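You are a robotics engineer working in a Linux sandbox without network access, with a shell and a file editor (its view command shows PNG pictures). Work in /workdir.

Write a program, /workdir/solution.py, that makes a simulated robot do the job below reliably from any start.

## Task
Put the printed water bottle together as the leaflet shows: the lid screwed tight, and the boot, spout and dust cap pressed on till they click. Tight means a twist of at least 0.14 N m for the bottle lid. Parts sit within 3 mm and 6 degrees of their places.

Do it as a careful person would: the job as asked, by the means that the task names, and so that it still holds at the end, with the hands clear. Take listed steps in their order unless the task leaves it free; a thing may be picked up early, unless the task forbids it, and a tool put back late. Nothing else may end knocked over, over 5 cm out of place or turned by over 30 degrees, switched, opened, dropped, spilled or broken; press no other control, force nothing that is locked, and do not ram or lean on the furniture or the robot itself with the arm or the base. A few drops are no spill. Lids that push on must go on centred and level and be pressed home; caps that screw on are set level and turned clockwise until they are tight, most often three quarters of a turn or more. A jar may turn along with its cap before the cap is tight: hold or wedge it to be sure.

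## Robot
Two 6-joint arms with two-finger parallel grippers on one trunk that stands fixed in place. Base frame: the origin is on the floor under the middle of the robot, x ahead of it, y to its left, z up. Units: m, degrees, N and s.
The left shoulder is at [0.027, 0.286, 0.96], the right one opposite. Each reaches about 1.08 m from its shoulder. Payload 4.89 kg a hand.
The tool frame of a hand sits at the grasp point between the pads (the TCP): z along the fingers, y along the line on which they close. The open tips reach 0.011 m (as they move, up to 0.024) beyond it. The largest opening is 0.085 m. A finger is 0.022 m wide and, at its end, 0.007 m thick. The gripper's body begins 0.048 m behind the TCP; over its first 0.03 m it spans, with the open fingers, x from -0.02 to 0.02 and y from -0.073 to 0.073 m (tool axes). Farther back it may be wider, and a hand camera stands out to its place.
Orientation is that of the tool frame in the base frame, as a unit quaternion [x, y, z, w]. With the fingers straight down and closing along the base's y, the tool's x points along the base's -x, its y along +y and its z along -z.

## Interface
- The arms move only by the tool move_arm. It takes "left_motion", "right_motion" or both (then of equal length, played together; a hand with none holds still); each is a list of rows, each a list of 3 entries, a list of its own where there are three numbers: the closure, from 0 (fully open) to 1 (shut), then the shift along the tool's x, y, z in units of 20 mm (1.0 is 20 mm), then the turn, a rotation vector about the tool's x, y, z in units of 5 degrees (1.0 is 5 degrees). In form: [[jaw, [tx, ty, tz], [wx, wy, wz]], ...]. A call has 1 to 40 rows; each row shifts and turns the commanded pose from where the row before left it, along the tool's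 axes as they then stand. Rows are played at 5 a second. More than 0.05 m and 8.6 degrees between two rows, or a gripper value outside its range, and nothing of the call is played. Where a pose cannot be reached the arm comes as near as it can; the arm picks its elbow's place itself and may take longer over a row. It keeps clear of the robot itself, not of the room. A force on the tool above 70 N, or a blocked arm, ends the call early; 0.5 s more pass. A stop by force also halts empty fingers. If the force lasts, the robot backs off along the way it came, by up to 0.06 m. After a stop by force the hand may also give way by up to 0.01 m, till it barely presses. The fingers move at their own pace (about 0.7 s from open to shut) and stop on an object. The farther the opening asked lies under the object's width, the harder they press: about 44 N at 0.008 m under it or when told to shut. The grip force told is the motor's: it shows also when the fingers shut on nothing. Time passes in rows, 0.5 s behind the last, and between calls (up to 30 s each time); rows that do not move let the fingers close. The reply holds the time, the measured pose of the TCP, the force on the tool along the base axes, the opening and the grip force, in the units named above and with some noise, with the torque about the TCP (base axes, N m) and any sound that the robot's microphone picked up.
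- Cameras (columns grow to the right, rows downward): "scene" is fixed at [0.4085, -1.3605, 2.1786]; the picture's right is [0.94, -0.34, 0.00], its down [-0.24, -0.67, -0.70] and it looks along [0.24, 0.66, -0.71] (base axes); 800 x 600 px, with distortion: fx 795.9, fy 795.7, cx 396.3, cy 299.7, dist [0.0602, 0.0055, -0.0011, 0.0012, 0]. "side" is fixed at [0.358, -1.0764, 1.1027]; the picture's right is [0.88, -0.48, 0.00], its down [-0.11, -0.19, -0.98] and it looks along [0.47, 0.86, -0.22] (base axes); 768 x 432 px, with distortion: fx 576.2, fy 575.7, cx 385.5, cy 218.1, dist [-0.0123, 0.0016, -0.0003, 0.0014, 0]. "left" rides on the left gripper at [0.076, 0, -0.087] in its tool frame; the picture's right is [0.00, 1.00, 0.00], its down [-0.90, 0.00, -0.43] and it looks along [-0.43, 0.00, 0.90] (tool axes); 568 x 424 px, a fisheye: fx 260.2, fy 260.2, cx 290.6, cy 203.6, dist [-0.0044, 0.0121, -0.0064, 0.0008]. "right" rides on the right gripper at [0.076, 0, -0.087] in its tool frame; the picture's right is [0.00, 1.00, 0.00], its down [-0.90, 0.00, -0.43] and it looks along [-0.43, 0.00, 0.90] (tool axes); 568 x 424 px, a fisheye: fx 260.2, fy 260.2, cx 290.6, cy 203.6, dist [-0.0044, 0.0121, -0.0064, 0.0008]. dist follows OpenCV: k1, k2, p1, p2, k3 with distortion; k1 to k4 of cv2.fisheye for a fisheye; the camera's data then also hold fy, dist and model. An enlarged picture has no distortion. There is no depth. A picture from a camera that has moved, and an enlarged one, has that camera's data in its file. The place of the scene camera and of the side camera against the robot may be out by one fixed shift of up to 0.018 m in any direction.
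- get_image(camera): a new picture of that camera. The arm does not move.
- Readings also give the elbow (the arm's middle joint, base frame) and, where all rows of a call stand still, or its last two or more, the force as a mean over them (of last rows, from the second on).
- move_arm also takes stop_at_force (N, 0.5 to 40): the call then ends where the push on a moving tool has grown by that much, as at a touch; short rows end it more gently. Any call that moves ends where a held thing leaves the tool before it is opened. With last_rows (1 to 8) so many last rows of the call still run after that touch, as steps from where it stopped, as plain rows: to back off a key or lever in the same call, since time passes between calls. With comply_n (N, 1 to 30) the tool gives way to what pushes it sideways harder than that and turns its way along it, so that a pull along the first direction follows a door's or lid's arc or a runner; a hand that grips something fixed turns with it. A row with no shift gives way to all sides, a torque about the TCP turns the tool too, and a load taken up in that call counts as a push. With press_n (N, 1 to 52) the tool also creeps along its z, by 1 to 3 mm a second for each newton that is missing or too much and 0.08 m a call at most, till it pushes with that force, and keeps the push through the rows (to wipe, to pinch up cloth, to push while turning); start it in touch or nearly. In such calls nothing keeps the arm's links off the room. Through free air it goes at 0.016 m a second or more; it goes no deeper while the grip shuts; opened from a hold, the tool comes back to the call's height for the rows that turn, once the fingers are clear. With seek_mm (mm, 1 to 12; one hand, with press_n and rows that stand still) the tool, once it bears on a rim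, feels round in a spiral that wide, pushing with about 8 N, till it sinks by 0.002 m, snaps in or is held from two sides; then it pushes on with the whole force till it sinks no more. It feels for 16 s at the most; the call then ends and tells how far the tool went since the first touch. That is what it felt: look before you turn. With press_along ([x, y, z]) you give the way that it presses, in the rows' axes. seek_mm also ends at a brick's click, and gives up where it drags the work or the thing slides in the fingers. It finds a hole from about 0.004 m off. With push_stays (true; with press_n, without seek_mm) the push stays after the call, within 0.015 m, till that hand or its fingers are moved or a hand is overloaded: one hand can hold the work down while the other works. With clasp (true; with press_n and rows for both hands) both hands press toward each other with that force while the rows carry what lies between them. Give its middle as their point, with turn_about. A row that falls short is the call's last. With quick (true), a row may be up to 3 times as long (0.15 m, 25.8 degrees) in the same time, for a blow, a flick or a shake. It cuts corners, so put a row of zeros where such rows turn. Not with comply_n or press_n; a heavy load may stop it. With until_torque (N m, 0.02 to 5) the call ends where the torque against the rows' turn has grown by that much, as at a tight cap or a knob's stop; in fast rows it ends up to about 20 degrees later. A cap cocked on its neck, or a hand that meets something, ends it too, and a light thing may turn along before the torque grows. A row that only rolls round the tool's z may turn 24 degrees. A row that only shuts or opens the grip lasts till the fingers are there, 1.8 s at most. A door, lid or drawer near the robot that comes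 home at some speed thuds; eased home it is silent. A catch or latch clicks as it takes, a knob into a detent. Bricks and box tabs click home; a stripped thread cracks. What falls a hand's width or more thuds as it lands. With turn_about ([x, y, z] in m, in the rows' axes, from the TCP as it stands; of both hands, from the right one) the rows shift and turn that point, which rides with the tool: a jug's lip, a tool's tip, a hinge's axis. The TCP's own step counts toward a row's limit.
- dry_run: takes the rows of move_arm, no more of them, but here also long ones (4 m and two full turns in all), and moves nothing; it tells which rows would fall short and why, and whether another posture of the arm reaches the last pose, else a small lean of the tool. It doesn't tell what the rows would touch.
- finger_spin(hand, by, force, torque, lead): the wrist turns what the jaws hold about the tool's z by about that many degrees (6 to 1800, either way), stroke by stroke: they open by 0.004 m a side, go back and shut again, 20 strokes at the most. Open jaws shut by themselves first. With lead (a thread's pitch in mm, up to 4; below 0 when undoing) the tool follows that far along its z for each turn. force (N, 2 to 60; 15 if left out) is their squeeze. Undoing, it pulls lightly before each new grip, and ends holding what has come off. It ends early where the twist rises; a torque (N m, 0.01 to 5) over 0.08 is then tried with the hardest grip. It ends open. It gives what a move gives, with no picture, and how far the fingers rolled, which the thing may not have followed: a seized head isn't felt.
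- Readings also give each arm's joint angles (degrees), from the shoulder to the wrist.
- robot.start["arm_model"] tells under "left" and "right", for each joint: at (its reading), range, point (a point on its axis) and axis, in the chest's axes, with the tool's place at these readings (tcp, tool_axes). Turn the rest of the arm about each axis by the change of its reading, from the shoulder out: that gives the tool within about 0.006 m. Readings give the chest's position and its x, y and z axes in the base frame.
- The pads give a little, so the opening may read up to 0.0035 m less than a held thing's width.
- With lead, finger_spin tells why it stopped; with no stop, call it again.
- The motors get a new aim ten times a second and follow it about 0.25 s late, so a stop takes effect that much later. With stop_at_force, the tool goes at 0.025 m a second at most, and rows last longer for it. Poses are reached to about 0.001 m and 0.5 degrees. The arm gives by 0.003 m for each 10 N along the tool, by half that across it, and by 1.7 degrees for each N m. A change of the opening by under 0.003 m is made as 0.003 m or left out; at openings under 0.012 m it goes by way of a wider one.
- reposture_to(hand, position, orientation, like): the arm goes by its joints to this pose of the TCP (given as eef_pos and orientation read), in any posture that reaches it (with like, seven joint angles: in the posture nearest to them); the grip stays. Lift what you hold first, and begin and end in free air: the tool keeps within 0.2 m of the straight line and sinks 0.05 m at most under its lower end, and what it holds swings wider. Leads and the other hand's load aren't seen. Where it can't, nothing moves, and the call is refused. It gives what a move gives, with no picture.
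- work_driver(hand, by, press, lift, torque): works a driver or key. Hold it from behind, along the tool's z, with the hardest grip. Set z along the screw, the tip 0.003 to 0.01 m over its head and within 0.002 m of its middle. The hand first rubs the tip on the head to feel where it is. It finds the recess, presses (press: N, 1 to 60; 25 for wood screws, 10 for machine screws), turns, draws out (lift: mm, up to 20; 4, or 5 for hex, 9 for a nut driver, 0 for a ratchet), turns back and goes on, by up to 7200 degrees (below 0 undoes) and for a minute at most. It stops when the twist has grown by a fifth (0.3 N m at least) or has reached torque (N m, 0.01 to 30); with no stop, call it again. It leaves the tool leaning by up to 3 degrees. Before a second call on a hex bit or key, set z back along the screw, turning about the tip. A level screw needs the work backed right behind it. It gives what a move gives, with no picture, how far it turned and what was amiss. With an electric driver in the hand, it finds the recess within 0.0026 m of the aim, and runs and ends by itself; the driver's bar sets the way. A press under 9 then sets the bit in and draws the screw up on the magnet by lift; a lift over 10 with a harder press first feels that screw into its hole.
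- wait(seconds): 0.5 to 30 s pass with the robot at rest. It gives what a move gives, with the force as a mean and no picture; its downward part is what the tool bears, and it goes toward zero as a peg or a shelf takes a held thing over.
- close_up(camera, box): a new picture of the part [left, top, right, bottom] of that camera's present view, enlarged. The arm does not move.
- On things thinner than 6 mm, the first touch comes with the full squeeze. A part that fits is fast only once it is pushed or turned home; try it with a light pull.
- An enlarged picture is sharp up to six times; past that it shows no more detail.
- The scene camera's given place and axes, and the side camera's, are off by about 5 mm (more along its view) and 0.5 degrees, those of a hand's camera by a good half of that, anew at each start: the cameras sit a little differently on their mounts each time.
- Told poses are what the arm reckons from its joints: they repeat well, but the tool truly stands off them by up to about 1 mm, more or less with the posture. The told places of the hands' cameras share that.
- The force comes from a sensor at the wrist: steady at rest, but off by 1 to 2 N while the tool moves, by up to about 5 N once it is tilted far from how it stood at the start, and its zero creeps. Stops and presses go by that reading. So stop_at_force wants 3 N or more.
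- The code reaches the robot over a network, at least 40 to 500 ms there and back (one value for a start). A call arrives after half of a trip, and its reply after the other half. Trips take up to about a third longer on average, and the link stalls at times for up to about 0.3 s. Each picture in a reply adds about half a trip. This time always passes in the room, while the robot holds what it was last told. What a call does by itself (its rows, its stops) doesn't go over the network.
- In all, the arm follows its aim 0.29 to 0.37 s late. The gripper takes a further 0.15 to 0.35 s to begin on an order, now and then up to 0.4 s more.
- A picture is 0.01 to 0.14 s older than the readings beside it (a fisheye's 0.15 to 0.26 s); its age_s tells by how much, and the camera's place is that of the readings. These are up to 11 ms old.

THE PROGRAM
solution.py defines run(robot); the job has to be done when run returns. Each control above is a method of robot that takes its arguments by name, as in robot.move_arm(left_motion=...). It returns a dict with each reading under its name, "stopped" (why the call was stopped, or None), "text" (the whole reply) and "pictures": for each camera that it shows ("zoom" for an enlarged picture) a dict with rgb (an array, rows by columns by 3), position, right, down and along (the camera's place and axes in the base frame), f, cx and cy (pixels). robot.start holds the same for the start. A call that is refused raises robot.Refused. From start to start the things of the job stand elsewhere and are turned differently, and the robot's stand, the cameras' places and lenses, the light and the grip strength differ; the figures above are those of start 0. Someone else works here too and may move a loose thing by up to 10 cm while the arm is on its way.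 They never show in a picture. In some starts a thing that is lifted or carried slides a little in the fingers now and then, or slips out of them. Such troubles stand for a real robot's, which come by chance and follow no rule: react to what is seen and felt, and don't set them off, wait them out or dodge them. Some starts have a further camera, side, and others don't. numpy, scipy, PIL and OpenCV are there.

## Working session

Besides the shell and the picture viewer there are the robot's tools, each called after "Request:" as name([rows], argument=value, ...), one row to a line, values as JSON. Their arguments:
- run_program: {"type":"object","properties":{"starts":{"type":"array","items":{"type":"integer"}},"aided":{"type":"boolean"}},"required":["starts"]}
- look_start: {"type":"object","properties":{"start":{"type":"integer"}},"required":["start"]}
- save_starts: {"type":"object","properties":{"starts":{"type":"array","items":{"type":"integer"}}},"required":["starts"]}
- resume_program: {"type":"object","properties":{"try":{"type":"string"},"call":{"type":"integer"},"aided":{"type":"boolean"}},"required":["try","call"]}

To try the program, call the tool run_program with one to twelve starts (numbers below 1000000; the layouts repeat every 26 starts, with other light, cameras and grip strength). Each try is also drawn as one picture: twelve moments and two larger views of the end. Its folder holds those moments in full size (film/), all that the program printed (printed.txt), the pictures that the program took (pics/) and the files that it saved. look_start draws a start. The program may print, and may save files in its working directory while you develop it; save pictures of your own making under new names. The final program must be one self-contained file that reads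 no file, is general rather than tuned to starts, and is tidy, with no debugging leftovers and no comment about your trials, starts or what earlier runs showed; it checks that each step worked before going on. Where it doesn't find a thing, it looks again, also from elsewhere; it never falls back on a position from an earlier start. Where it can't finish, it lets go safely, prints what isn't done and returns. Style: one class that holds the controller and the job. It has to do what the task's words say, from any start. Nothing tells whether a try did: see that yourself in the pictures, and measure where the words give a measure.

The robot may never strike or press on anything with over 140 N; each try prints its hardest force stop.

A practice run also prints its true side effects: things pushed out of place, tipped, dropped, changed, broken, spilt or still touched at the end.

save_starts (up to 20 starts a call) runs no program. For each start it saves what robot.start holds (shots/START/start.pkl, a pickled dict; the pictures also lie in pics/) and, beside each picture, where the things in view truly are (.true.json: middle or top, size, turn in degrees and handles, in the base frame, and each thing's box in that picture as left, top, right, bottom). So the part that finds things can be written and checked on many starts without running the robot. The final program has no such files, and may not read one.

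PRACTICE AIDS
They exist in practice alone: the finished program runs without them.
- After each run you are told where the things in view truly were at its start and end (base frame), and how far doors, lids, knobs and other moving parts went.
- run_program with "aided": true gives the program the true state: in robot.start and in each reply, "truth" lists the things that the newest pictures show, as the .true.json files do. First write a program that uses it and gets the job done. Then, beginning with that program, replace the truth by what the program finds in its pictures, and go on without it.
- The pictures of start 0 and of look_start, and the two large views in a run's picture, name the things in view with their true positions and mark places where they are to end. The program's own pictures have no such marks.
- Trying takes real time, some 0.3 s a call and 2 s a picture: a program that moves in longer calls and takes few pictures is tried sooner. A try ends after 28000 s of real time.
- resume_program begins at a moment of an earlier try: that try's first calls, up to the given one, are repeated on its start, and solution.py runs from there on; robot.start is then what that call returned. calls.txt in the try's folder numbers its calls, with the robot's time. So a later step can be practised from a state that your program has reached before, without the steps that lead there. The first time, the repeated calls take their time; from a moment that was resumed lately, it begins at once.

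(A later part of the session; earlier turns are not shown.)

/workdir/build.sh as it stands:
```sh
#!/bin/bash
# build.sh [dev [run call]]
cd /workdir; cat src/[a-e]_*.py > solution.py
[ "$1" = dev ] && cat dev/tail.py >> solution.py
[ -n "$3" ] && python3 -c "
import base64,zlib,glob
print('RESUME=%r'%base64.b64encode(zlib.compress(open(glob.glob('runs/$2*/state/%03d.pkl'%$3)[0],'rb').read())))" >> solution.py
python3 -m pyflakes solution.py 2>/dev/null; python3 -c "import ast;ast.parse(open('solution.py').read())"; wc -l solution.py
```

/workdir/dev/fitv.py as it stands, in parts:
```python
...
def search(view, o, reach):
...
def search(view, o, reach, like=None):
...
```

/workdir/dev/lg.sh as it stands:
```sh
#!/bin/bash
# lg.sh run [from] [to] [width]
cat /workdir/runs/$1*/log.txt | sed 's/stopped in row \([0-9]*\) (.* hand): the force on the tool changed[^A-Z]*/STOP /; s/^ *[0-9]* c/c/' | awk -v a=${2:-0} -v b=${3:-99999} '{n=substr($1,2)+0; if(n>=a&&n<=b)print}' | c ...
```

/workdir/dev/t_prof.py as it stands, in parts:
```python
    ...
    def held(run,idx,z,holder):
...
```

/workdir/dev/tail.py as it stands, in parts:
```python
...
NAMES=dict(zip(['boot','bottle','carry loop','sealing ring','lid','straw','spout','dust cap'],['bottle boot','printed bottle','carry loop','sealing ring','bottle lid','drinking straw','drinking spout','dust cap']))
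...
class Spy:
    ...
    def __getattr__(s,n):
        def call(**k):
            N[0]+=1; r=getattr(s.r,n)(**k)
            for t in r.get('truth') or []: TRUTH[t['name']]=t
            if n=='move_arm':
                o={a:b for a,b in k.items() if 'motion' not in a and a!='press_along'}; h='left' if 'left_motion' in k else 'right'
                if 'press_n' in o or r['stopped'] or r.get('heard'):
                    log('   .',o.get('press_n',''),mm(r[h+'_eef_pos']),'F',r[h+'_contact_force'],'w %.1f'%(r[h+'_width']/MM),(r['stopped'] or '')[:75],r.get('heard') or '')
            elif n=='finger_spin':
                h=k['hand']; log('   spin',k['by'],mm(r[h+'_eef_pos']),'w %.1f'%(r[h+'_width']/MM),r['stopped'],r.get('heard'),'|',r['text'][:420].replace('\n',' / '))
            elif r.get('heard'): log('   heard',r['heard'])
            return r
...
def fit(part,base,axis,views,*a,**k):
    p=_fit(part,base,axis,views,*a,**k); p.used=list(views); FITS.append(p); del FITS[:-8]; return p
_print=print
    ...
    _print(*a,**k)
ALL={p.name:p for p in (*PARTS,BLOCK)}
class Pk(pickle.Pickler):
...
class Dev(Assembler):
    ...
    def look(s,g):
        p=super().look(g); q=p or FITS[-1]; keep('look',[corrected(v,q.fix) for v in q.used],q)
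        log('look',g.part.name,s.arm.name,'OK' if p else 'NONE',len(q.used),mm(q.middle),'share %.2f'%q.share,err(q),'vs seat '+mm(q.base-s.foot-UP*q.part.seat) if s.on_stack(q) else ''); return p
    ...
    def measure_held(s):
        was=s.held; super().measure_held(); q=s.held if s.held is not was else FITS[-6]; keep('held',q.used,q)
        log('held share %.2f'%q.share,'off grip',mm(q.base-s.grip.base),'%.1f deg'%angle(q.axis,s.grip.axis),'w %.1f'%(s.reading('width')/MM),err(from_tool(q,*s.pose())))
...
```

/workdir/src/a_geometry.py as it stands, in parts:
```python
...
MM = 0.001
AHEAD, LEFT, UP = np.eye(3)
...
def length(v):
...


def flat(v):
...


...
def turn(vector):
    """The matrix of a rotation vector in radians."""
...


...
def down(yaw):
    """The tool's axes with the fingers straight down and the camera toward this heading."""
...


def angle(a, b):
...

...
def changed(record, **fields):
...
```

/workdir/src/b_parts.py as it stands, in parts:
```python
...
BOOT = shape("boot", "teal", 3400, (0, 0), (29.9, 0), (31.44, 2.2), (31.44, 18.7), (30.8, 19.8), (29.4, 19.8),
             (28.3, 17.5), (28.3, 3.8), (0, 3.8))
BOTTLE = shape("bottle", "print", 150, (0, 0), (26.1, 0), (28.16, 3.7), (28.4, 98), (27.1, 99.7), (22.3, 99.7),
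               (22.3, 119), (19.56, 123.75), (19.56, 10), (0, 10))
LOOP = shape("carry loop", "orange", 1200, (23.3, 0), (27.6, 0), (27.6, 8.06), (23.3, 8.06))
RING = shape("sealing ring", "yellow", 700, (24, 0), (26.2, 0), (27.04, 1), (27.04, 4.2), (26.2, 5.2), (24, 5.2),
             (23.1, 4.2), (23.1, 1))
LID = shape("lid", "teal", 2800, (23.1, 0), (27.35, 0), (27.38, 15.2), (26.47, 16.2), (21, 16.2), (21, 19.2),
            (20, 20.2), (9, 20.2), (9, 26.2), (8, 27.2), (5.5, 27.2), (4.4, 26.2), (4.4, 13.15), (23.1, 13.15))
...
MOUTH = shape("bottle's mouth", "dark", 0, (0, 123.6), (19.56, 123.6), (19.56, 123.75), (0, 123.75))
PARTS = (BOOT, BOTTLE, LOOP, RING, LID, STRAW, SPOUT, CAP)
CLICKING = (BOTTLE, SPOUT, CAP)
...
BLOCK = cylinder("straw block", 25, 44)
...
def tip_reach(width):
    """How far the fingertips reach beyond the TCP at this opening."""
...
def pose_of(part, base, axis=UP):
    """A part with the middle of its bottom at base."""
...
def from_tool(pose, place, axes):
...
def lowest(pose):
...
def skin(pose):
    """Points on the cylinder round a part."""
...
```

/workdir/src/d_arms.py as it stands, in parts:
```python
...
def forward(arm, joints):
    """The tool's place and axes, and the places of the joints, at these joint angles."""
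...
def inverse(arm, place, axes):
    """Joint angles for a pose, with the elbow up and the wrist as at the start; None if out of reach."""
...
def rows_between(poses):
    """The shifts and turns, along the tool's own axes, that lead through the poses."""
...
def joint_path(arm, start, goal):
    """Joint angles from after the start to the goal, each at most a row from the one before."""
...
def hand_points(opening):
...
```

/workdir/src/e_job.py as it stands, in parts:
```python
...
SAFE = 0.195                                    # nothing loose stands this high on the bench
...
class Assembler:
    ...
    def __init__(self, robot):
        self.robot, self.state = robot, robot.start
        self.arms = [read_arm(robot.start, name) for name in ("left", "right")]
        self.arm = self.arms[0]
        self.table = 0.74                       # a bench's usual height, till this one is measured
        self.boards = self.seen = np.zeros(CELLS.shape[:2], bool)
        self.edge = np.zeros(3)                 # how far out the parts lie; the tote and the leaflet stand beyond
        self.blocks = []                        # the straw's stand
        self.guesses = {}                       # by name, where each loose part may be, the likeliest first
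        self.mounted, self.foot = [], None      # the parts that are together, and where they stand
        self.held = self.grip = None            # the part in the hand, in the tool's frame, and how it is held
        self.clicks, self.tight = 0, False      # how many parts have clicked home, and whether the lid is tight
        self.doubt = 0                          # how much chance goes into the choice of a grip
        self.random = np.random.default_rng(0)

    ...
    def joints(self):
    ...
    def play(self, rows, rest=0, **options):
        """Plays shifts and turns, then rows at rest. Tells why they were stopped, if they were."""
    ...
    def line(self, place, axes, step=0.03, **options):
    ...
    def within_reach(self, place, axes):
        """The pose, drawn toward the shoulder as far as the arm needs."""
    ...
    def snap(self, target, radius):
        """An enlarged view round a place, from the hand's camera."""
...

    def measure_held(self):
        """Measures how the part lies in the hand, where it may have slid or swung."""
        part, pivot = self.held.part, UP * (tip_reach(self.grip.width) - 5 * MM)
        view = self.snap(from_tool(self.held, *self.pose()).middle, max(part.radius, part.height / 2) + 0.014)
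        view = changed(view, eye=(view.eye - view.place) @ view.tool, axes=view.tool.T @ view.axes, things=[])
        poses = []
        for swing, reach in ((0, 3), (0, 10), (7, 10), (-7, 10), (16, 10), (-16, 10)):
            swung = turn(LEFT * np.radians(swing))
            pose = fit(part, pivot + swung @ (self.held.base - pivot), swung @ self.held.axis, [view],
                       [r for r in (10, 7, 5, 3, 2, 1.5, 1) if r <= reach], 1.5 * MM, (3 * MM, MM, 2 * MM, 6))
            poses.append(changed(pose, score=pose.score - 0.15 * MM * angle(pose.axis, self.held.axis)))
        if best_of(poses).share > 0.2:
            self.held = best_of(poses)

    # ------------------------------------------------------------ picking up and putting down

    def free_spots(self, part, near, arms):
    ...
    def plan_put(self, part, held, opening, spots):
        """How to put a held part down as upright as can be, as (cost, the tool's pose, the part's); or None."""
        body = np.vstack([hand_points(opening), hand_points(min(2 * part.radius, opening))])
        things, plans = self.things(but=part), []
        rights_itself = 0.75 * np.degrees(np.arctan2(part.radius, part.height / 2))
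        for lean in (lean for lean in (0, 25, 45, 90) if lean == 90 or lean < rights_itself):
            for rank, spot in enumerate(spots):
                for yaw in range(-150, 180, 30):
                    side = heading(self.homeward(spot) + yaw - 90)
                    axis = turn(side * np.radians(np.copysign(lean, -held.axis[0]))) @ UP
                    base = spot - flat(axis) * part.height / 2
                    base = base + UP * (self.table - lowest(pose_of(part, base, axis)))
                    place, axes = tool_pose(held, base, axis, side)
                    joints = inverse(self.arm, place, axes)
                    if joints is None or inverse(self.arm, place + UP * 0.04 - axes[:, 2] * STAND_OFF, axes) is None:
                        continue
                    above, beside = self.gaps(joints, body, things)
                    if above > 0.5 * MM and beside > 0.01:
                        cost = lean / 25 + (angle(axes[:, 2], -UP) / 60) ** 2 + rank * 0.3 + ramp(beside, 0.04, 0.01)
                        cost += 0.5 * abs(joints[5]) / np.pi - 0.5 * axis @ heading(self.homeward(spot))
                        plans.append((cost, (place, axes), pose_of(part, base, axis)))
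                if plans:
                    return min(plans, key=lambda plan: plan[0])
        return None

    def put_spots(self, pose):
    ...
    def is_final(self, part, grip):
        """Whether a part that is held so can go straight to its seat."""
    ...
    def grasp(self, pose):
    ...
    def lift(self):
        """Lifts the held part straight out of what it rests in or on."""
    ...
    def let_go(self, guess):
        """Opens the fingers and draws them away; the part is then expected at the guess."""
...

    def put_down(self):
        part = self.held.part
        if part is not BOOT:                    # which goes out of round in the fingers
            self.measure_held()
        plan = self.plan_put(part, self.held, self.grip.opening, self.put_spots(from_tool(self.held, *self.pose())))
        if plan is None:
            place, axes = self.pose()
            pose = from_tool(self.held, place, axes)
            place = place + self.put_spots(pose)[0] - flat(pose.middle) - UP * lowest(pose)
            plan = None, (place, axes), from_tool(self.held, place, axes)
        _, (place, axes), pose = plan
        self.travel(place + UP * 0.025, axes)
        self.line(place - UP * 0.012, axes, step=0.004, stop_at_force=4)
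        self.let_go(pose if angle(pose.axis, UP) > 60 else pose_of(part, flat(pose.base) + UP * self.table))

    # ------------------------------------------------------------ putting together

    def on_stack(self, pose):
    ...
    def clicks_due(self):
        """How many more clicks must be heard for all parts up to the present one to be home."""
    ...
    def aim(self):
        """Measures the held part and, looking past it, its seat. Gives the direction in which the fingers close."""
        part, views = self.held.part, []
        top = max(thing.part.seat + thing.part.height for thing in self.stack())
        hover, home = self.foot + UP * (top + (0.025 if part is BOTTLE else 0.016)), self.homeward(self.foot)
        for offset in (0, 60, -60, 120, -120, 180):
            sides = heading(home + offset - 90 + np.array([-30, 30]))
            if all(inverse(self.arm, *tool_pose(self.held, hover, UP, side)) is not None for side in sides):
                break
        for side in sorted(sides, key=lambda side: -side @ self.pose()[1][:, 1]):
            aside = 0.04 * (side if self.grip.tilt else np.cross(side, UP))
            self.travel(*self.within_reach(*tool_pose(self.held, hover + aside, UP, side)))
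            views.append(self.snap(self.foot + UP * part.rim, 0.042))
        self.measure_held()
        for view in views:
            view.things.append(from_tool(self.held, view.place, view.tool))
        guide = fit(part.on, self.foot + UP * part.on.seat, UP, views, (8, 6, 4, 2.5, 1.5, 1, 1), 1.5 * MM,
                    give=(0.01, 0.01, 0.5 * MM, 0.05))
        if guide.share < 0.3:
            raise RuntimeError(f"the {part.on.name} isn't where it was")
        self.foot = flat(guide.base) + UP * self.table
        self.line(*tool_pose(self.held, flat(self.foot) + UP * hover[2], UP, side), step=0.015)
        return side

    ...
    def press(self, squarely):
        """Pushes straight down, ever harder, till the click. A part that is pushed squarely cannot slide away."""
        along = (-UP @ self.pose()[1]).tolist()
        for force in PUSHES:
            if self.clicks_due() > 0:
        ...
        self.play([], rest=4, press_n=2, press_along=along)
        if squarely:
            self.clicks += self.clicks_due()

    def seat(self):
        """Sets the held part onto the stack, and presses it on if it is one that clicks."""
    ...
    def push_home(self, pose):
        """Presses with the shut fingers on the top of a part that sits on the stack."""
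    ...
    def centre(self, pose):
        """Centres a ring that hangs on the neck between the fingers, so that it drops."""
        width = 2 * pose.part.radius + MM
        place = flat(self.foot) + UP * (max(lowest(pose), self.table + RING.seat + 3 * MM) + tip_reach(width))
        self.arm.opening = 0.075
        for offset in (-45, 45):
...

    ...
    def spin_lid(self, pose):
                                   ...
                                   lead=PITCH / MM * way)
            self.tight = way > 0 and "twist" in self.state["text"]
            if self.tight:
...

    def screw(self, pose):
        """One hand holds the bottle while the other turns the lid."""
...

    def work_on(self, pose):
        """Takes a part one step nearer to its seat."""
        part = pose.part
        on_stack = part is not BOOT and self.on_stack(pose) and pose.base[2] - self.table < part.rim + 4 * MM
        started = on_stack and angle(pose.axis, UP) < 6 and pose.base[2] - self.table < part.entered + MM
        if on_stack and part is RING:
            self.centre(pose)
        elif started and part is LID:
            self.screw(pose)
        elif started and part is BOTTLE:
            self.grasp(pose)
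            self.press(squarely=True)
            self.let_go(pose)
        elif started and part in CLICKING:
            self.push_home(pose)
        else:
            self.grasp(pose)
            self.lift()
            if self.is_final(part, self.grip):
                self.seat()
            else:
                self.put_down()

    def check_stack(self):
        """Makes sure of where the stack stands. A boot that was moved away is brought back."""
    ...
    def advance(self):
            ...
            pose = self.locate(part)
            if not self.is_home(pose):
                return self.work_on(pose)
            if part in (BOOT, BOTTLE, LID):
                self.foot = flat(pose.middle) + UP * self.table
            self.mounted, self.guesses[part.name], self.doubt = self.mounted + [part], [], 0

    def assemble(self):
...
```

```bash
cd /workdir && cat > dev/rep.py <<'E'
import re
def method(s,name,new):
    """replace a method of the class by new text"""
    a=s.index('    def %s('%name); m=re.search(r'\n\n(    def |    # ---|\ndef )',s[a:]); b=a+m.start()
    return s[:a]+new.strip('\n')+s[b:]
def sub(s,old,new):
    assert s.count(old)==1,(s.count(old),old); return s.replace(old,new)
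E
python3 - <<'E'
import sys; sys.path.insert(0,'dev')
from rep import *
p='src/e_job.py'; s=open(p).read()
s=method(s,'travel','''
    def route(self, place, axes, low):
        """A clear way to a pose, high over everything or else as low as can be.

        Gives the poses that lead to above the place, those that lead down to it, and whether the way is tight.
        """
        body = np.vstack([hand_points(self.arm.opening), *([skin(self.held)] if self.held else [])])
        ends = [(end, tool, end[2] + (body @ tool[2]).min()) for end, tool in (self.pose(), (place, axes))]
        things, routes, goal = self.things(), [], inverse(self.arm, place, axes)
        if goal is None:
            raise RuntimeError("a place is out of reach")
        for height in (0.04, 0.08, 0.12, 0.16, 0.2) if low else (SAFE, SAFE + 0.05):
            level = max(self.table + height, ends[0][2] if self.held else 0)
            up, over = (inverse(self.arm, *self.within_reach(end + UP * max(0, level - bottom), tool))
                        for end, tool, bottom in ends)
            across = joint_path(self.arm, self.joints(), up) + joint_path(self.arm, up, over)
            path = across + joint_path(self.arm, over, goal) or [goal]
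            gaps = np.array([min(self.gaps(joints, body, things)) for joints in path])
            routes.append((((1 - np.minimum(gaps / 0.03, 1)) ** 2).sum() + 2 * height, gaps.min(), path, len(across)))
            if gaps.min() > 0.03:
                break
        _, gap, path, count = min(routes, key=lambda route: route[0])
        poses = [forward(self.arm, joints)[:2] for joints in path[:-1]] + [(place, axes)]
        return poses[:count], poses[count:], gap <= 0

    def travel(self, place, axes, low=False, may_land=False):
        """Goes to a pose, feeling its way where it is tight and as it comes down. Tells whether it landed early."""
        across, descent, tight = self.route(place, axes, low or bool(self.held))
        if across and self.play(rows_between([self.pose(), *across]), rest=0 if descent else 2,
                                **({"stop_at_force": 8} if tight else {})):
            raise RuntimeError("the arm met something on its way")
        landed = descent and self.play(rows_between([self.pose(), *descent]), rest=2, stop_at_force=8)
        if length(self.pose()[0] - place) > 0.01 and not (landed and may_land):
            raise RuntimeError("the arm didn't get to its place")
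        return landed
''')
s=method(s,'measure_held','''
    def measure_held(self):
        """Measures how the part lies in the hand, where it may have slid or swung."""
        part, grip = self.held.part, self.grip
        view = self.snap(from_tool(self.held, *self.pose()).middle, max(part.radius, part.height / 2) + 0.016)
        view = changed(view, eye=(view.eye - view.place) @ view.tool, axes=view.tool.T @ view.axes, things=[])
        pivot, give = UP * (tip_reach(grip.width) - 5 * MM), (3 * MM, MM, 2 * MM)
        starts = [(self.held.base, self.held.axis)]
        starts += [(pivot + swing @ (grip.base - pivot), swing @ grip.axis)
                   for swing in (turn(LEFT * np.radians(degrees)) for degrees in (6, -6, 14, -14, 24, -24))]
        poses = [fit(part, *start, [view], (10, 7, 5, 3, 2, 1.5, 1), 1.5 * MM, (*give, 6)) for start in starts]
        poses += [fit(part, grip.base, grip.axis, [view], (3, 2, 1.5, 1), 1.5 * MM, (*give, tilt)) for tilt in (0.3, 6)]
        pose = max(poses, key=lambda pose: pose.score - MM * min(angle(pose.axis, grip.axis), 8))
        if pose.share > 0.3:
            self.held = pose
''')
s=method(s,'put_down','''
    def put_down(self):
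        part = self.held.part
        if part is not BOOT:                    # which goes out of round in the fingers
            self.measure_held()
        place, axes = self.pose()
        pose = from_tool(self.held, place, axes)
        spots = self.put_spots(pose)
        as_it_is = place + spots[0] - flat(pose.middle) - UP * lowest(pose), axes
        plan = self.plan_put(part, self.held, self.grip.opening, spots)
        place, axes = plan[1] if plan else self.within_reach(*as_it_is)
        if not self.travel(place + UP * 0.025, axes, may_land=True):
            self.line(place - UP * 0.012, axes, step=0.004, stop_at_force=4)
        pose = from_tool(self.held, *self.pose())
        self.let_go(pose if angle(pose.axis, UP) > 60 else pose_of(part, flat(pose.base) + UP * lowest(pose)))
''')
s=sub(s,"(cost, the tool's pose, the part's); or None","(cost, the tool's pose); or None")
s=sub(s,"plans.append((cost, (place, axes), pose_of(part, base, axis)))","plans.append((cost, (place, axes)))")
s=method(s,'is_home','''
    def over_seat(self, pose):
        """How far a part stands above the height at which it belongs."""
        return pose.middle[2] - self.table - pose.part.seat - pose.part.height / 2

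    def is_guided(self, pose):
        """Whether a part sits so deep in or on the stack that it shows where that stands."""
        part = pose.part
        if angle(pose.axis, UP) > 12 or part is BOOT:
            return False
        if part is BOTTLE:
            return self.clicks_due() <= 0
        return -6 * MM < self.over_seat(pose) < min(part.entered, part.rim - MM) - part.seat

    def is_home(self, pose):
        part, over = pose.part, self.over_seat(pose)
        if part is BOOT:
            return length(flat(pose.base - self.foot)) < 0.03 and angle(pose.axis, UP) < 8
        if not self.on_stack(pose) or over < -6 * MM or angle(pose.axis, UP) > 12:
            return False
        if part in CLICKING:
            return over < (5 * MM if self.clicks_due() <= 0 else 2 * MM if self.forced else -1)
        return over < 2.5 * MM and (self.tight or part is not LID)
''')
s=sub(s,"if guide.share < 0.3:","if guide.share < 0.45:")
s=sub(s,"""        if squarely:
            self.clicks += self.clicks_due()
""","""        self.forced = squarely
""")
s=sub(s,"""        self.clicks, self.tight = 0, False      # how many parts have clicked home, and whether the lid is tight
""","""        self.clicks, self.tight = 0, False      # how many parts have clicked home, and whether the lid is tight
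        self.forced = False                     # whether the present part has had the full push
""")
s=sub(s,'''self.tight = way > 0 and "twist" in self.state["text"]''','''self.tight = way > 0 and "rose to the torque" in str(self.state["stopped"])''')
s=method(s,'work_on','''
    def work_on(self, pose):
        """Takes a part one step nearer to its seat."""
        part = pose.part
        on_rim = part is not BOOT and self.on_stack(pose) and part.seat + self.over_seat(pose) < part.rim + 6 * MM
        started = on_rim and angle(pose.axis, UP) < 8 and part.seat + self.over_seat(pose) < part.entered + MM
        if on_rim and part in (LOOP, RING) and (started or part is RING):
            self.centre(pose)
        elif started and part is LID:
            self.screw(pose)
        elif started and part is BOTTLE and not self.forced:
            self.grasp(pose)
            self.press(squarely=True)
            self.let_go(pose)
        elif started and part in CLICKING and (not self.forced or self.clicks_due() <= 0):
            self.push_home(pose)
        else:
            self.grasp(pose)
            self.lift()
            if self.is_final(part, self.grip):
                self.seat()
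            else:
                self.put_down()
''')
s=sub(s,'''            if not self.is_home(pose):
                return self.work_on(pose)
            if part in (BOOT, BOTTLE, LID):
                self.foot = flat(pose.middle) + UP * self.table
            self.mounted, self.guesses[part.name], self.doubt = self.mounted + [part], [], 0
''','''            if self.is_guided(pose) or (part is BOOT and self.is_home(pose)):
                self.foot = flat(pose.middle) + UP * self.table
            if self.is_home(pose):
                self.clicks += self.clicks_due() if part in CLICKING else 0
                self.mounted, self.guesses[part.name] = self.mounted + [part], []
                self.doubt, self.forced = 0, False
            else:
                self.work_on(pose)
''')
s=sub(s,"""        place = flat(self.foot) + UP * (max(lowest(pose), self.table + RING.seat + 3 * MM) + tip_reach(width))
""","""        place = flat(self.foot) + UP * (max(lowest(pose), self.table + pose.part.seat + 2 * MM) + tip_reach(width))
""")
open(p,'w').write(s)
p='dev/tail.py'; s=open(p).read()
s=sub(s,"ALL={p.name:p for p in (*PARTS,BLOCK)}","ALL={p.name:p for p in (*PARTS,BLOCK,MOUTH)}; NAMES[MOUTH.name]='printed bottle'")
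s=sub(s,"del FITS[:-8]","del FITS[:-12]")
s=sub(s,"FITS[-6]","FITS[-1]")
s=sub(s,"r['text'][:420].replace('\\n',' / ')","r['text'][-200:].replace('\\n',' / ')")
open(p,'w').write(s)
E
./build.sh dev
```

```text
1385 solution.py
```

Request:
run_program(starts=[26,0,11], aided=true)

```text
start 26: the program ran to its end; ended at 792 s after 394 calls; force stops 0; side effects: none; picture: runs/033_start26/film.png
truly, at the start (base frame, m): bottle boot middle [0.86, -0.106, 0.75], turned -6.0 degrees; carry loop middle [0.891, 0.109, 0.76], turned -83.0 degrees; sealing ring middle [0.869, 0.297, 0.758], turned -83.0 degrees; drinking straw middle [0.873, -0.38, 0.815], turned -88.0 degrees; printed bottle middle [0.879, 0.21, 0.81], turned -83.0 degrees; bottle lid middle [0.827, -0.263, 0.758], turned -111.0 degrees; drinking spout middle [0.903, -0.298, 0.763], turned 81.0 degrees; dust cap middle [0.927, -0.537, 0.766], turned -15.0 degrees; bottle parts board middle [0.881, 0.196, 0.748], turned -83.0 degrees; small yellow t-shirt middle [0.747, 0.508, 0.775], its own corners (two of the hem, then the upper outer ends) [[0.669, 0.501, 0.745], [0.741, 0.511, 0.745], [0.798, 0.407, 0.745], [0.693, 0.583, 0.745]], the middle of its top edge [0.832, 0.483, 0.749], 21% lying open; lid parts board middle [0.874, -0.404, 0.764], turned -88.0 degrees; shirt tote middle [0.852, 0.495, 0.77], turned -90.0 degrees; small green t-shirt middle [0.956, 0.502, 0.776], its own corners (two of the hem, then the upper outer ends) [[0.938, 0.494, 0.765], [0.959, 0.488, 0.745], [0.975, 0.562, 0.745], [0.98, 0.398, 0.752]], the middle of its top edge [1.018, 0.498, 0.745], 20% lying open
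truly, at the end (base frame, m): bottle boot middle [0.746, -0.003, 0.75], turned 6.0 degrees; carry loop middle [0.757, -0.009, 0.848], turned -31.0 degrees; sealing ring middle [0.746, -0.003, 0.855], turned -150.0 degrees; drinking straw middle [0.746, -0.002, 0.834], turned -86.0 degrees; printed bottle middle [0.746, -0.003, 0.806], turned -150.0 degrees; bottle lid middle [0.746, -0.003, 0.871], turned -34.0 degrees; drinking spout middle [0.746, -0.003, 0.893], turned 157.0 degrees; dust cap middle [0.746, -0.003, 0.895], turned 86.0 degrees; small yellow t-shirt middle [0.747, 0.508, 0.775], its own corners (two of the hem, then the upper outer ends) [[0.669, 0.501, 0.745], [0.741, 0.511, 0.745], [0.798, 0.407, 0.745], [0.693, 0.583, 0.745]], the middle of its top edge [0.832, 0.483, 0.749], 21% lying open
The bottle is put together.

start 0: the program ran to its end; ended at 830 s after 412 calls; force stops 0; side effects: none; picture: runs/033_start0/film.png
truly, at the start (base frame, m): bottle boot middle [0.86, -0.106, 0.75], turned -6.0 degrees; carry loop middle [0.891, 0.109, 0.76], turned -83.0 degrees; sealing ring middle [0.869, 0.297, 0.758], turned -83.0 degrees; drinking straw middle [0.873, -0.38, 0.815], turned -88.0 degrees; printed bottle middle [0.879, 0.21, 0.81], turned -83.0 degrees; bottle lid middle [0.827, -0.263, 0.758], turned -111.0 degrees; drinking spout middle [0.903, -0.298, 0.763], turned 81.0 degrees; dust cap middle [0.927, -0.537, 0.766], turned -15.0 degrees; bottle parts board middle [0.881, 0.196, 0.748], turned -83.0 degrees
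truly, at the end (base frame, m): bottle boot middle [0.746, -0.003, 0.75], turned 16.0 degrees; carry loop middle [0.758, -0.009, 0.848], turned -25.0 degrees; sealing ring middle [0.746, -0.003, 0.854], turned -115.0 degrees; drinking straw middle [0.746, -0.003, 0.833], turned -74.0 degrees; printed bottle middle [0.746, -0.003, 0.806], turned -138.0 degrees; bottle lid middle [0.746, -0.003, 0.87], turned -27.0 degrees; drinking spout middle [0.746, -0.003, 0.893], turned 100.0 degrees; dust cap middle [0.746, -0.003, 0.895], turned 77.0 degrees; small yellow t-shirt middle [0.747, 0.508, 0.775], its own corners (two of the hem, then the upper outer ends) [[0.669, 0.501, 0.745], [0.741, 0.511, 0.745], [0.798, 0.407, 0.745], [0.693, 0.583, 0.745]], the middle of its top edge [0.832, 0.483, 0.749], 21% lying open
the sealing ring slipped out of the fingers; trying again
The bottle is put together.

start 11: the program ran to its end; ended at 852 s after 357 calls; force stops 0; side effects: none; picture: runs/033_start11/film.png
truly, at the start (base frame, m): bottle boot middle [0.868, 0.006, 0.75], turned -5.0 degrees; carry loop middle [0.885, 0.219, 0.76], turned -78.0 degrees; sealing ring middle [0.846, 0.405, 0.758], turned -78.0 degrees; drinking straw middle [0.893, -0.277, 0.815], turned -91.0 degrees; printed bottle middle [0.843, 0.313, 0.776], turned -139.0 degrees; bottle lid middle [0.842, -0.174, 0.758], turned -138.0 degrees; drinking spout middle [0.877, -0.373, 0.763], turned 82.0 degrees; dust cap middle [0.887, -0.447, 0.767], turned 131.0 degrees; small yellow t-shirt middle [0.747, 0.608, 0.775], its own corners (two of the hem, then the upper outer ends) [[0.669, 0.601, 0.745], [0.741, 0.611, 0.745], [0.798, 0.507, 0.745], [0.693, 0.683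, 0.745]], the middle of its top edge [0.832, 0.583, 0.749], 21% lying open; bottle parts board middle [0.867, 0.305, 0.748], turned -78.0 degrees; shirt tote middle [0.852, 0.595, 0.77], turned -90.0 degrees; lid parts board middle [0.893, -0.301, 0.764], turned -91.0 degrees; small green t-shirt middle [0.956, 0.602, 0.776], its own corners (two of the hem, then the upper outer ends) [[0.939, 0.594, 0.765], [0.959, 0.588, 0.745], [0.975, 0.662, 0.745], [0.98, 0.498, 0.752]], the middle of its top edge [1.019, 0.598, 0.745], 20% lying open
truly, at the end (base frame, m): bottle boot middle [0.742, 0.002, 0.75], turned -30.0 degrees; carry loop middle [0.753, -0.005, 0.848], turned -34.0 degrees; sealing ring middle [0.741, 0.002, 0.855], turned -153.0 degrees; drinking straw middle [0.742, 0.001, 0.834], turned -30.0 degrees; printed bottle middle [0.742, 0.002, 0.806], turned -31.0 degrees; bottle lid middle [0.742, 0.002, 0.871], turned -58.0 degrees; drinking spout middle [0.742, 0.002, 0.893], turned 144.0 degrees; dust cap middle [0.742, 0.002, 0.895], turned -76.0 degrees; small yellow t-shirt middle [0.747, 0.608, 0.775], its own corners (two of the hem, then the upper outer ends) [[0.669, 0.601, 0.745], [0.741, 0.611, 0.745], [0.798, 0.507, 0.745], [0.693, 0.683, 0.745]], the middle of its top edge [0.832, 0.583, 0.749], 21% lying open
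The bottle is put together.
```

```bash
cd /workdir; cp -r src old/src2
dev/lg.sh 033_start26 150 400 260 | grep -v "F \[.*STOP\|==\|stand-off"; echo; dev/lg.sh 033_start0 130 260 | grep -v "F \[.*STOP\|==\|stand-off" | head -40
```

```text
c155 look carry loop left OK 2 (746.6 -2.9 847.0) share 0.84 err(-0.1 -1.4 -1.0) tilt 6.7/0 vs seat (-1.3 -0.0 -0.1)
c159 look sealing ring left OK 2 (868.8 296.1 756.7) share 0.98 err(-0.2 -0.9 -1.3) tilt 1.5/0 
c159 grip tilt 0 rank 0 tool 0 q6 1 gaps (8.5 18.7)
c172 held share 0.94 off grip (0.2 -1.1 -0.5) 0.1 deg w 6.1 err(-1.3 -1.3 -0.8) tilt 0.1/0
c173 aim share 0.98 moved (0.9 0.5 0.0) err(-0.5 -1.4 -1.9) tilt 0.0/0
c179 lower True (-0.9 -0.5 128.4)
c185 look sealing ring left OK 2 (746.3 -2.9 852.9) share 0.74 err(-0.7 -0.9 -2.1) tilt 1.3/0 vs seat (-1.1 -0.6 -0.7)
c190 look lid right OK 2 (826.5 -263.3 756.0) share 0.80 err(-0.5 -0.3 -2.0) tilt 9.7/10 
c190 grip tilt 0 rank 0 tool 10 q6 57 gaps (9.9 44.5)
c203 held share 0.61 off grip (0.1 0.0 0.0) 1.0 deg w 55.1 err(0.6 -0.2 -2.4) tilt 0.7/0
c204 aim share 0.88 moved (1.6 0.7 0.0) err(-0.1 -1.2 -1.1) tilt 0.0/0
c210 lower True (-0.1 -0.2 124.9)
c216 look lid right OK 2 (747.8 -3.7 877.4) share 0.71 err(-0.2 -0.7 -1.6) tilt 0.4/0 vs seat (-0.2 -1.5 7.8)
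c221 hold left (-9.9 6.1 85.7) w 56.1 [ 1.3  1.5 -4.5]
c221 grip tilt 0 rank 2 tool 0 q6 7 gaps (137.6 9.9)
c227    spin 900 (747.0 -2.6 885.2) w 68.3 the twist at the wrist rose to the torque asked for None | 99] / chest position: [-0.0001, 0.0, 0.9599] / chest axes: [[1.0, 0.0, 0.0], [0.0, 1.0, 0.0], [0.0, 0.0, 1.0]] / fingers rolled: 767.0 / strokes: 7 / stopped:
c237 look lid left OK 2 (745.5 -3.5 869.4) share 0.77 err(-0.5 -0.5 -1.6) tilt 0.3/0 vs seat (-2.4 0.2 -0.2)
c242 look straw right OK 2 (872.7 -380.5 814.3) share 0.92 err(-0.3 -0.5 -0.7) tilt 0.2/0 
c242 grip tilt 0 rank 0 tool 0 q6 -7 gaps (122.0 80.0)
c254 held share 0.84 off grip (-14.5 -0.0 0.2) 5.9 deg w 7.1 err(2.7 5.4 -1.3) tilt 6.0/0
c255 aim share 0.83 moved (-0.2 0.3 0.0) err(-0.7 -0.2 -1.8) tilt 0.0/0
c296 lower False (0.0 -1.5 160.8)
c303 held share 0.79 off grip (0.1 -0.1 0.9) 0.6 deg w 7.1 err(0.3 -0.8 -2.0) tilt 6.4/6
c304 aim share 0.86 moved (-0.0 0.3 0.0) err(-0.7 -0.9 -1.5) tilt 0.0/0
c308 lower True (1.0 0.0 25.2)
c314 look straw right OK 2 (748.3 -0.4 831.9) share 0.73 err(2.3 2.6 -2.1) tilt 4.2/0 vs seat (6.5 6.0 -0.4)
c318 look spout right OK 2 (902.7 -298.5 761.9) share 0.96 err(-0.3 -0.5 -1.1) tilt 0.6/0 
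c318 grip tilt 0 rank 0 tool 0 q6 14 gaps (3.3 15.1)
c330 held share 0.91 off grip (-0.5 -0.2 0.1) 0.3 deg w 27.2 err(0.7 -0.2 -2.1) tilt 0.2/1
c331 aim share 0.92 moved (-2.6 -3.0 0.0) err(-0.3 -0.4 -1.9) tilt 0.0/0
c334 lower True (0.1 0.0 137.8)
c335    . 14 (746.1 -3.7 903.0) F [-0.6, -0.8, 14.3] w 27.2  
c336    . 26 (745.7 -3.3 901.9) F [-2.6, -0.3, 27.5] w 27.2  snap
c337    . 2 (745.4 -3.8 902.0) F [1.2, 1.0, 2.2] w 27.2  
c343 look spout right OK 2 (745.3 -3.4 892.2) share 0.96 err(-0.7 -0.4 -0.8) tilt 0.1/0 vs seat (-0.4 -0.0 0.6)
c347 look dust cap right OK 2 (925.8 -536.8 764.6) share 0.90 err(-1.2 0.2 -1.4) tilt 12.0/11 
c347 grip tilt -15 rank 0 tool 3 q6 14 gaps (14.9 60.4)
c353 put_down
c354 held share 0.72 off grip (-2.0 -0.6 1.7) 8.5 deg w 44.9 err(-0.4 0.1 -1.1) tilt 4.0/12
c363 look dust cap right OK 2 (733.5 -358.5 760.8) share 0.68 err(-0.5 -0.5 -0.2) tilt 0.5/0 
c363 grip tilt 0 rank 0 tool 0 q6 -6 gaps (11.5 61.6)
c375 held share 0.67 off grip (-1.3 0.4 0.2) 5.1 deg w 45.9 err(-0.8 -0.3 -1.6) tilt 5.3/0
c376 aim share 0.93 moved (0.1 -0.1 0.0) err(-0.6 -0.5 -1.4) tilt 0.0/0
c382 lower True (0.3 0.8 138.0)
c383    . 14 (747.0 -1.7 905.0) F [-1.7, -1.6, 14.4] w 49.0  
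c384    . 26 (746.9 -1.5 900.7) F [-2.3, -0.8, 25.7] w 49.0  snap
c385    . 2 (746.8 -1.6 900.7) F [0.4, 0.2, 1.8] w 49.0  
c393 look dust cap right OK 2 (745.8 -3.0 893.9) share 0.87 err(-0.2 -0.0 -1.1) tilt 0.7/0 vs seat (0.2 0.4 0.2)
c393 !! The bottle is put together.
c394 end clock 791.9

c130 look carry loop left OK 2 (891.5 121.4 756.7) share 0.87 err(2.2 -1.0 -3.3) tilt 0.7/0 
c130 grip tilt 0 rank 0 tool 0 q6 -49 gaps (8.7 63.1)
c143 held share 0.77 off grip (0.9 -0.5 -2.6) 0.3 deg w 56.4 err(1.7 -0.4 0.2) tilt 0.5/1
c144 aim share 0.98 moved (0.4 0.1 0.0) err(1.2 -0.1 0.2) tilt 0.0/0
c150 lower True (-0.6 0.1 103.8)
c156 look carry loop left OK 2 (748.8 -2.1 848.0) share 0.77 err(1.4 -1.0 0.0) tilt 0.8/0 vs seat (-0.5 0.0 -0.8)
c160 look sealing ring left OK 2 (869.8 296.8 758.2) share 0.99 err(0.8 -0.2 0.2) tilt 0.6/0 
c160 grip tilt 0 rank 0 tool 0 q6 1 gaps (8.1 18.4)
c166    .  (869.8 274.3 799.3) F [0.3, 0.0, -1.1] w 0.0 stopped in row 2 (left hand): the held thing left the tool; the commanded p 
c166 !! the sealing ring slipped out of the fingers; trying again
c170 look bottle left OK 2 (748.3 -2.4 805.8) share 0.71 err(0.3 -0.4 -0.2) tilt 0.5/0 vs seat (-1.0 -0.1 -0.9)
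c174 look sealing ring left OK 2 (872.8 304.1 758.6) share 0.99 err(0.8 0.1 0.6) tilt 1.1/0 
c174 grip tilt 0 rank 0 tool 0 q6 -30 gaps (8.5 18.8)
c187 held share 0.96 off grip (-0.5 0.9 -0.1) 0.3 deg w 6.1 err(1.3 0.0 -0.0) tilt 0.5/0
c188 aim share 0.89 moved (0.9 0.4 0.0) err(1.2 0.0 0.6) tilt 0.0/0
c191 lower True (0.1 -0.1 125.7)
c197 look sealing ring left OK 2 (748.7 -2.2 855.4) share 0.67 err(0.7 -0.2 0.4) tilt 0.3/0 vs seat (-0.6 -0.2 -0.0)
c202 look lid right OK 2 (827.7 -263.2 758.3) share 0.79 err(0.7 -0.2 0.3) tilt 9.7/10 
c202 grip tilt 0 rank 0 tool 10 q6 55 gaps (10.5 45.6)
c215 held share 0.63 off grip (-0.0 -0.3 0.1) 0.1 deg w 55.3 err(-0.1 -0.2 0.2) tilt 0.4/0
c216 aim share 0.91 moved (-0.1 0.1 0.0) err(0.5 -0.1 0.1) tilt 0.0/0
c222 lower True (-0.1 -0.8 124.8)
c228 look lid right OK 2 (748.8 -3.4 879.0) share 0.69 err(0.8 -0.4 0.0) tilt 0.3/0 vs seat (0.3 -1.4 7.6)
c233 hold left (-10.4 6.0 86.1) w 56.0 [ 1.   1.4 -2.1]
c233 grip tilt 0 rank 2 tool 0 q6 7 gaps (137.4 9.7)
c239    spin 900 (748.4 -2.5 888.0) w 69.2 the twist at the wrist rose to the torque asked for None |  1.239] / chest position: [0.0, 0.0, 0.9597] / chest axes: [[1.0, 0.
c249 look lid left OK 2 (747.1 -2.6 871.1) share 0.73 err(1.1 -0.6 0.1) tilt 0.4/0 vs seat (-1.8 0.8 -0.4)
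c254 look straw right OK 2 (873.8 -380.4 815.7) share 0.89 err(0.8 -0.4 0.7) tilt 0.1/0 
c254 grip tilt 0 rank 0 tool 0 q6 -7 gaps (121.6 79.0)
```

```bash
cd /workdir; ls; wc -l src/*; cat build.sh
```

```text
build.sh
dev
m1.png
old
pics
runs
shots
solution.py
src
start0
summ.py
tmp
   76 src/a_geometry.py
  150 src/b_parts.py
  229 src/c_sight.py
  100 src/d_arms.py
  716 src/e_job.py
 1271 total
#!/bin/bash
# build.sh [dev [run call]]
cd /workdir; cat src/[a-e]_*.py > solution.py
[ "$1" = dev ] && cat dev/tail.py >> solution.py
[ -n "$3" ] && python3 -c "
import base64,zlib,glob
print('RESUME=%r'%base64.b64encode(zlib.compress(open(glob.glob('runs/$2*/state/%03d.pkl'%$3)[0],'rb').read())))" >> solution.py
python3 -m pyflakes solution.py 2>/dev/null; python3 -c "import ast;ast.parse(open('solution.py').read())"; wc -l solution.py
```

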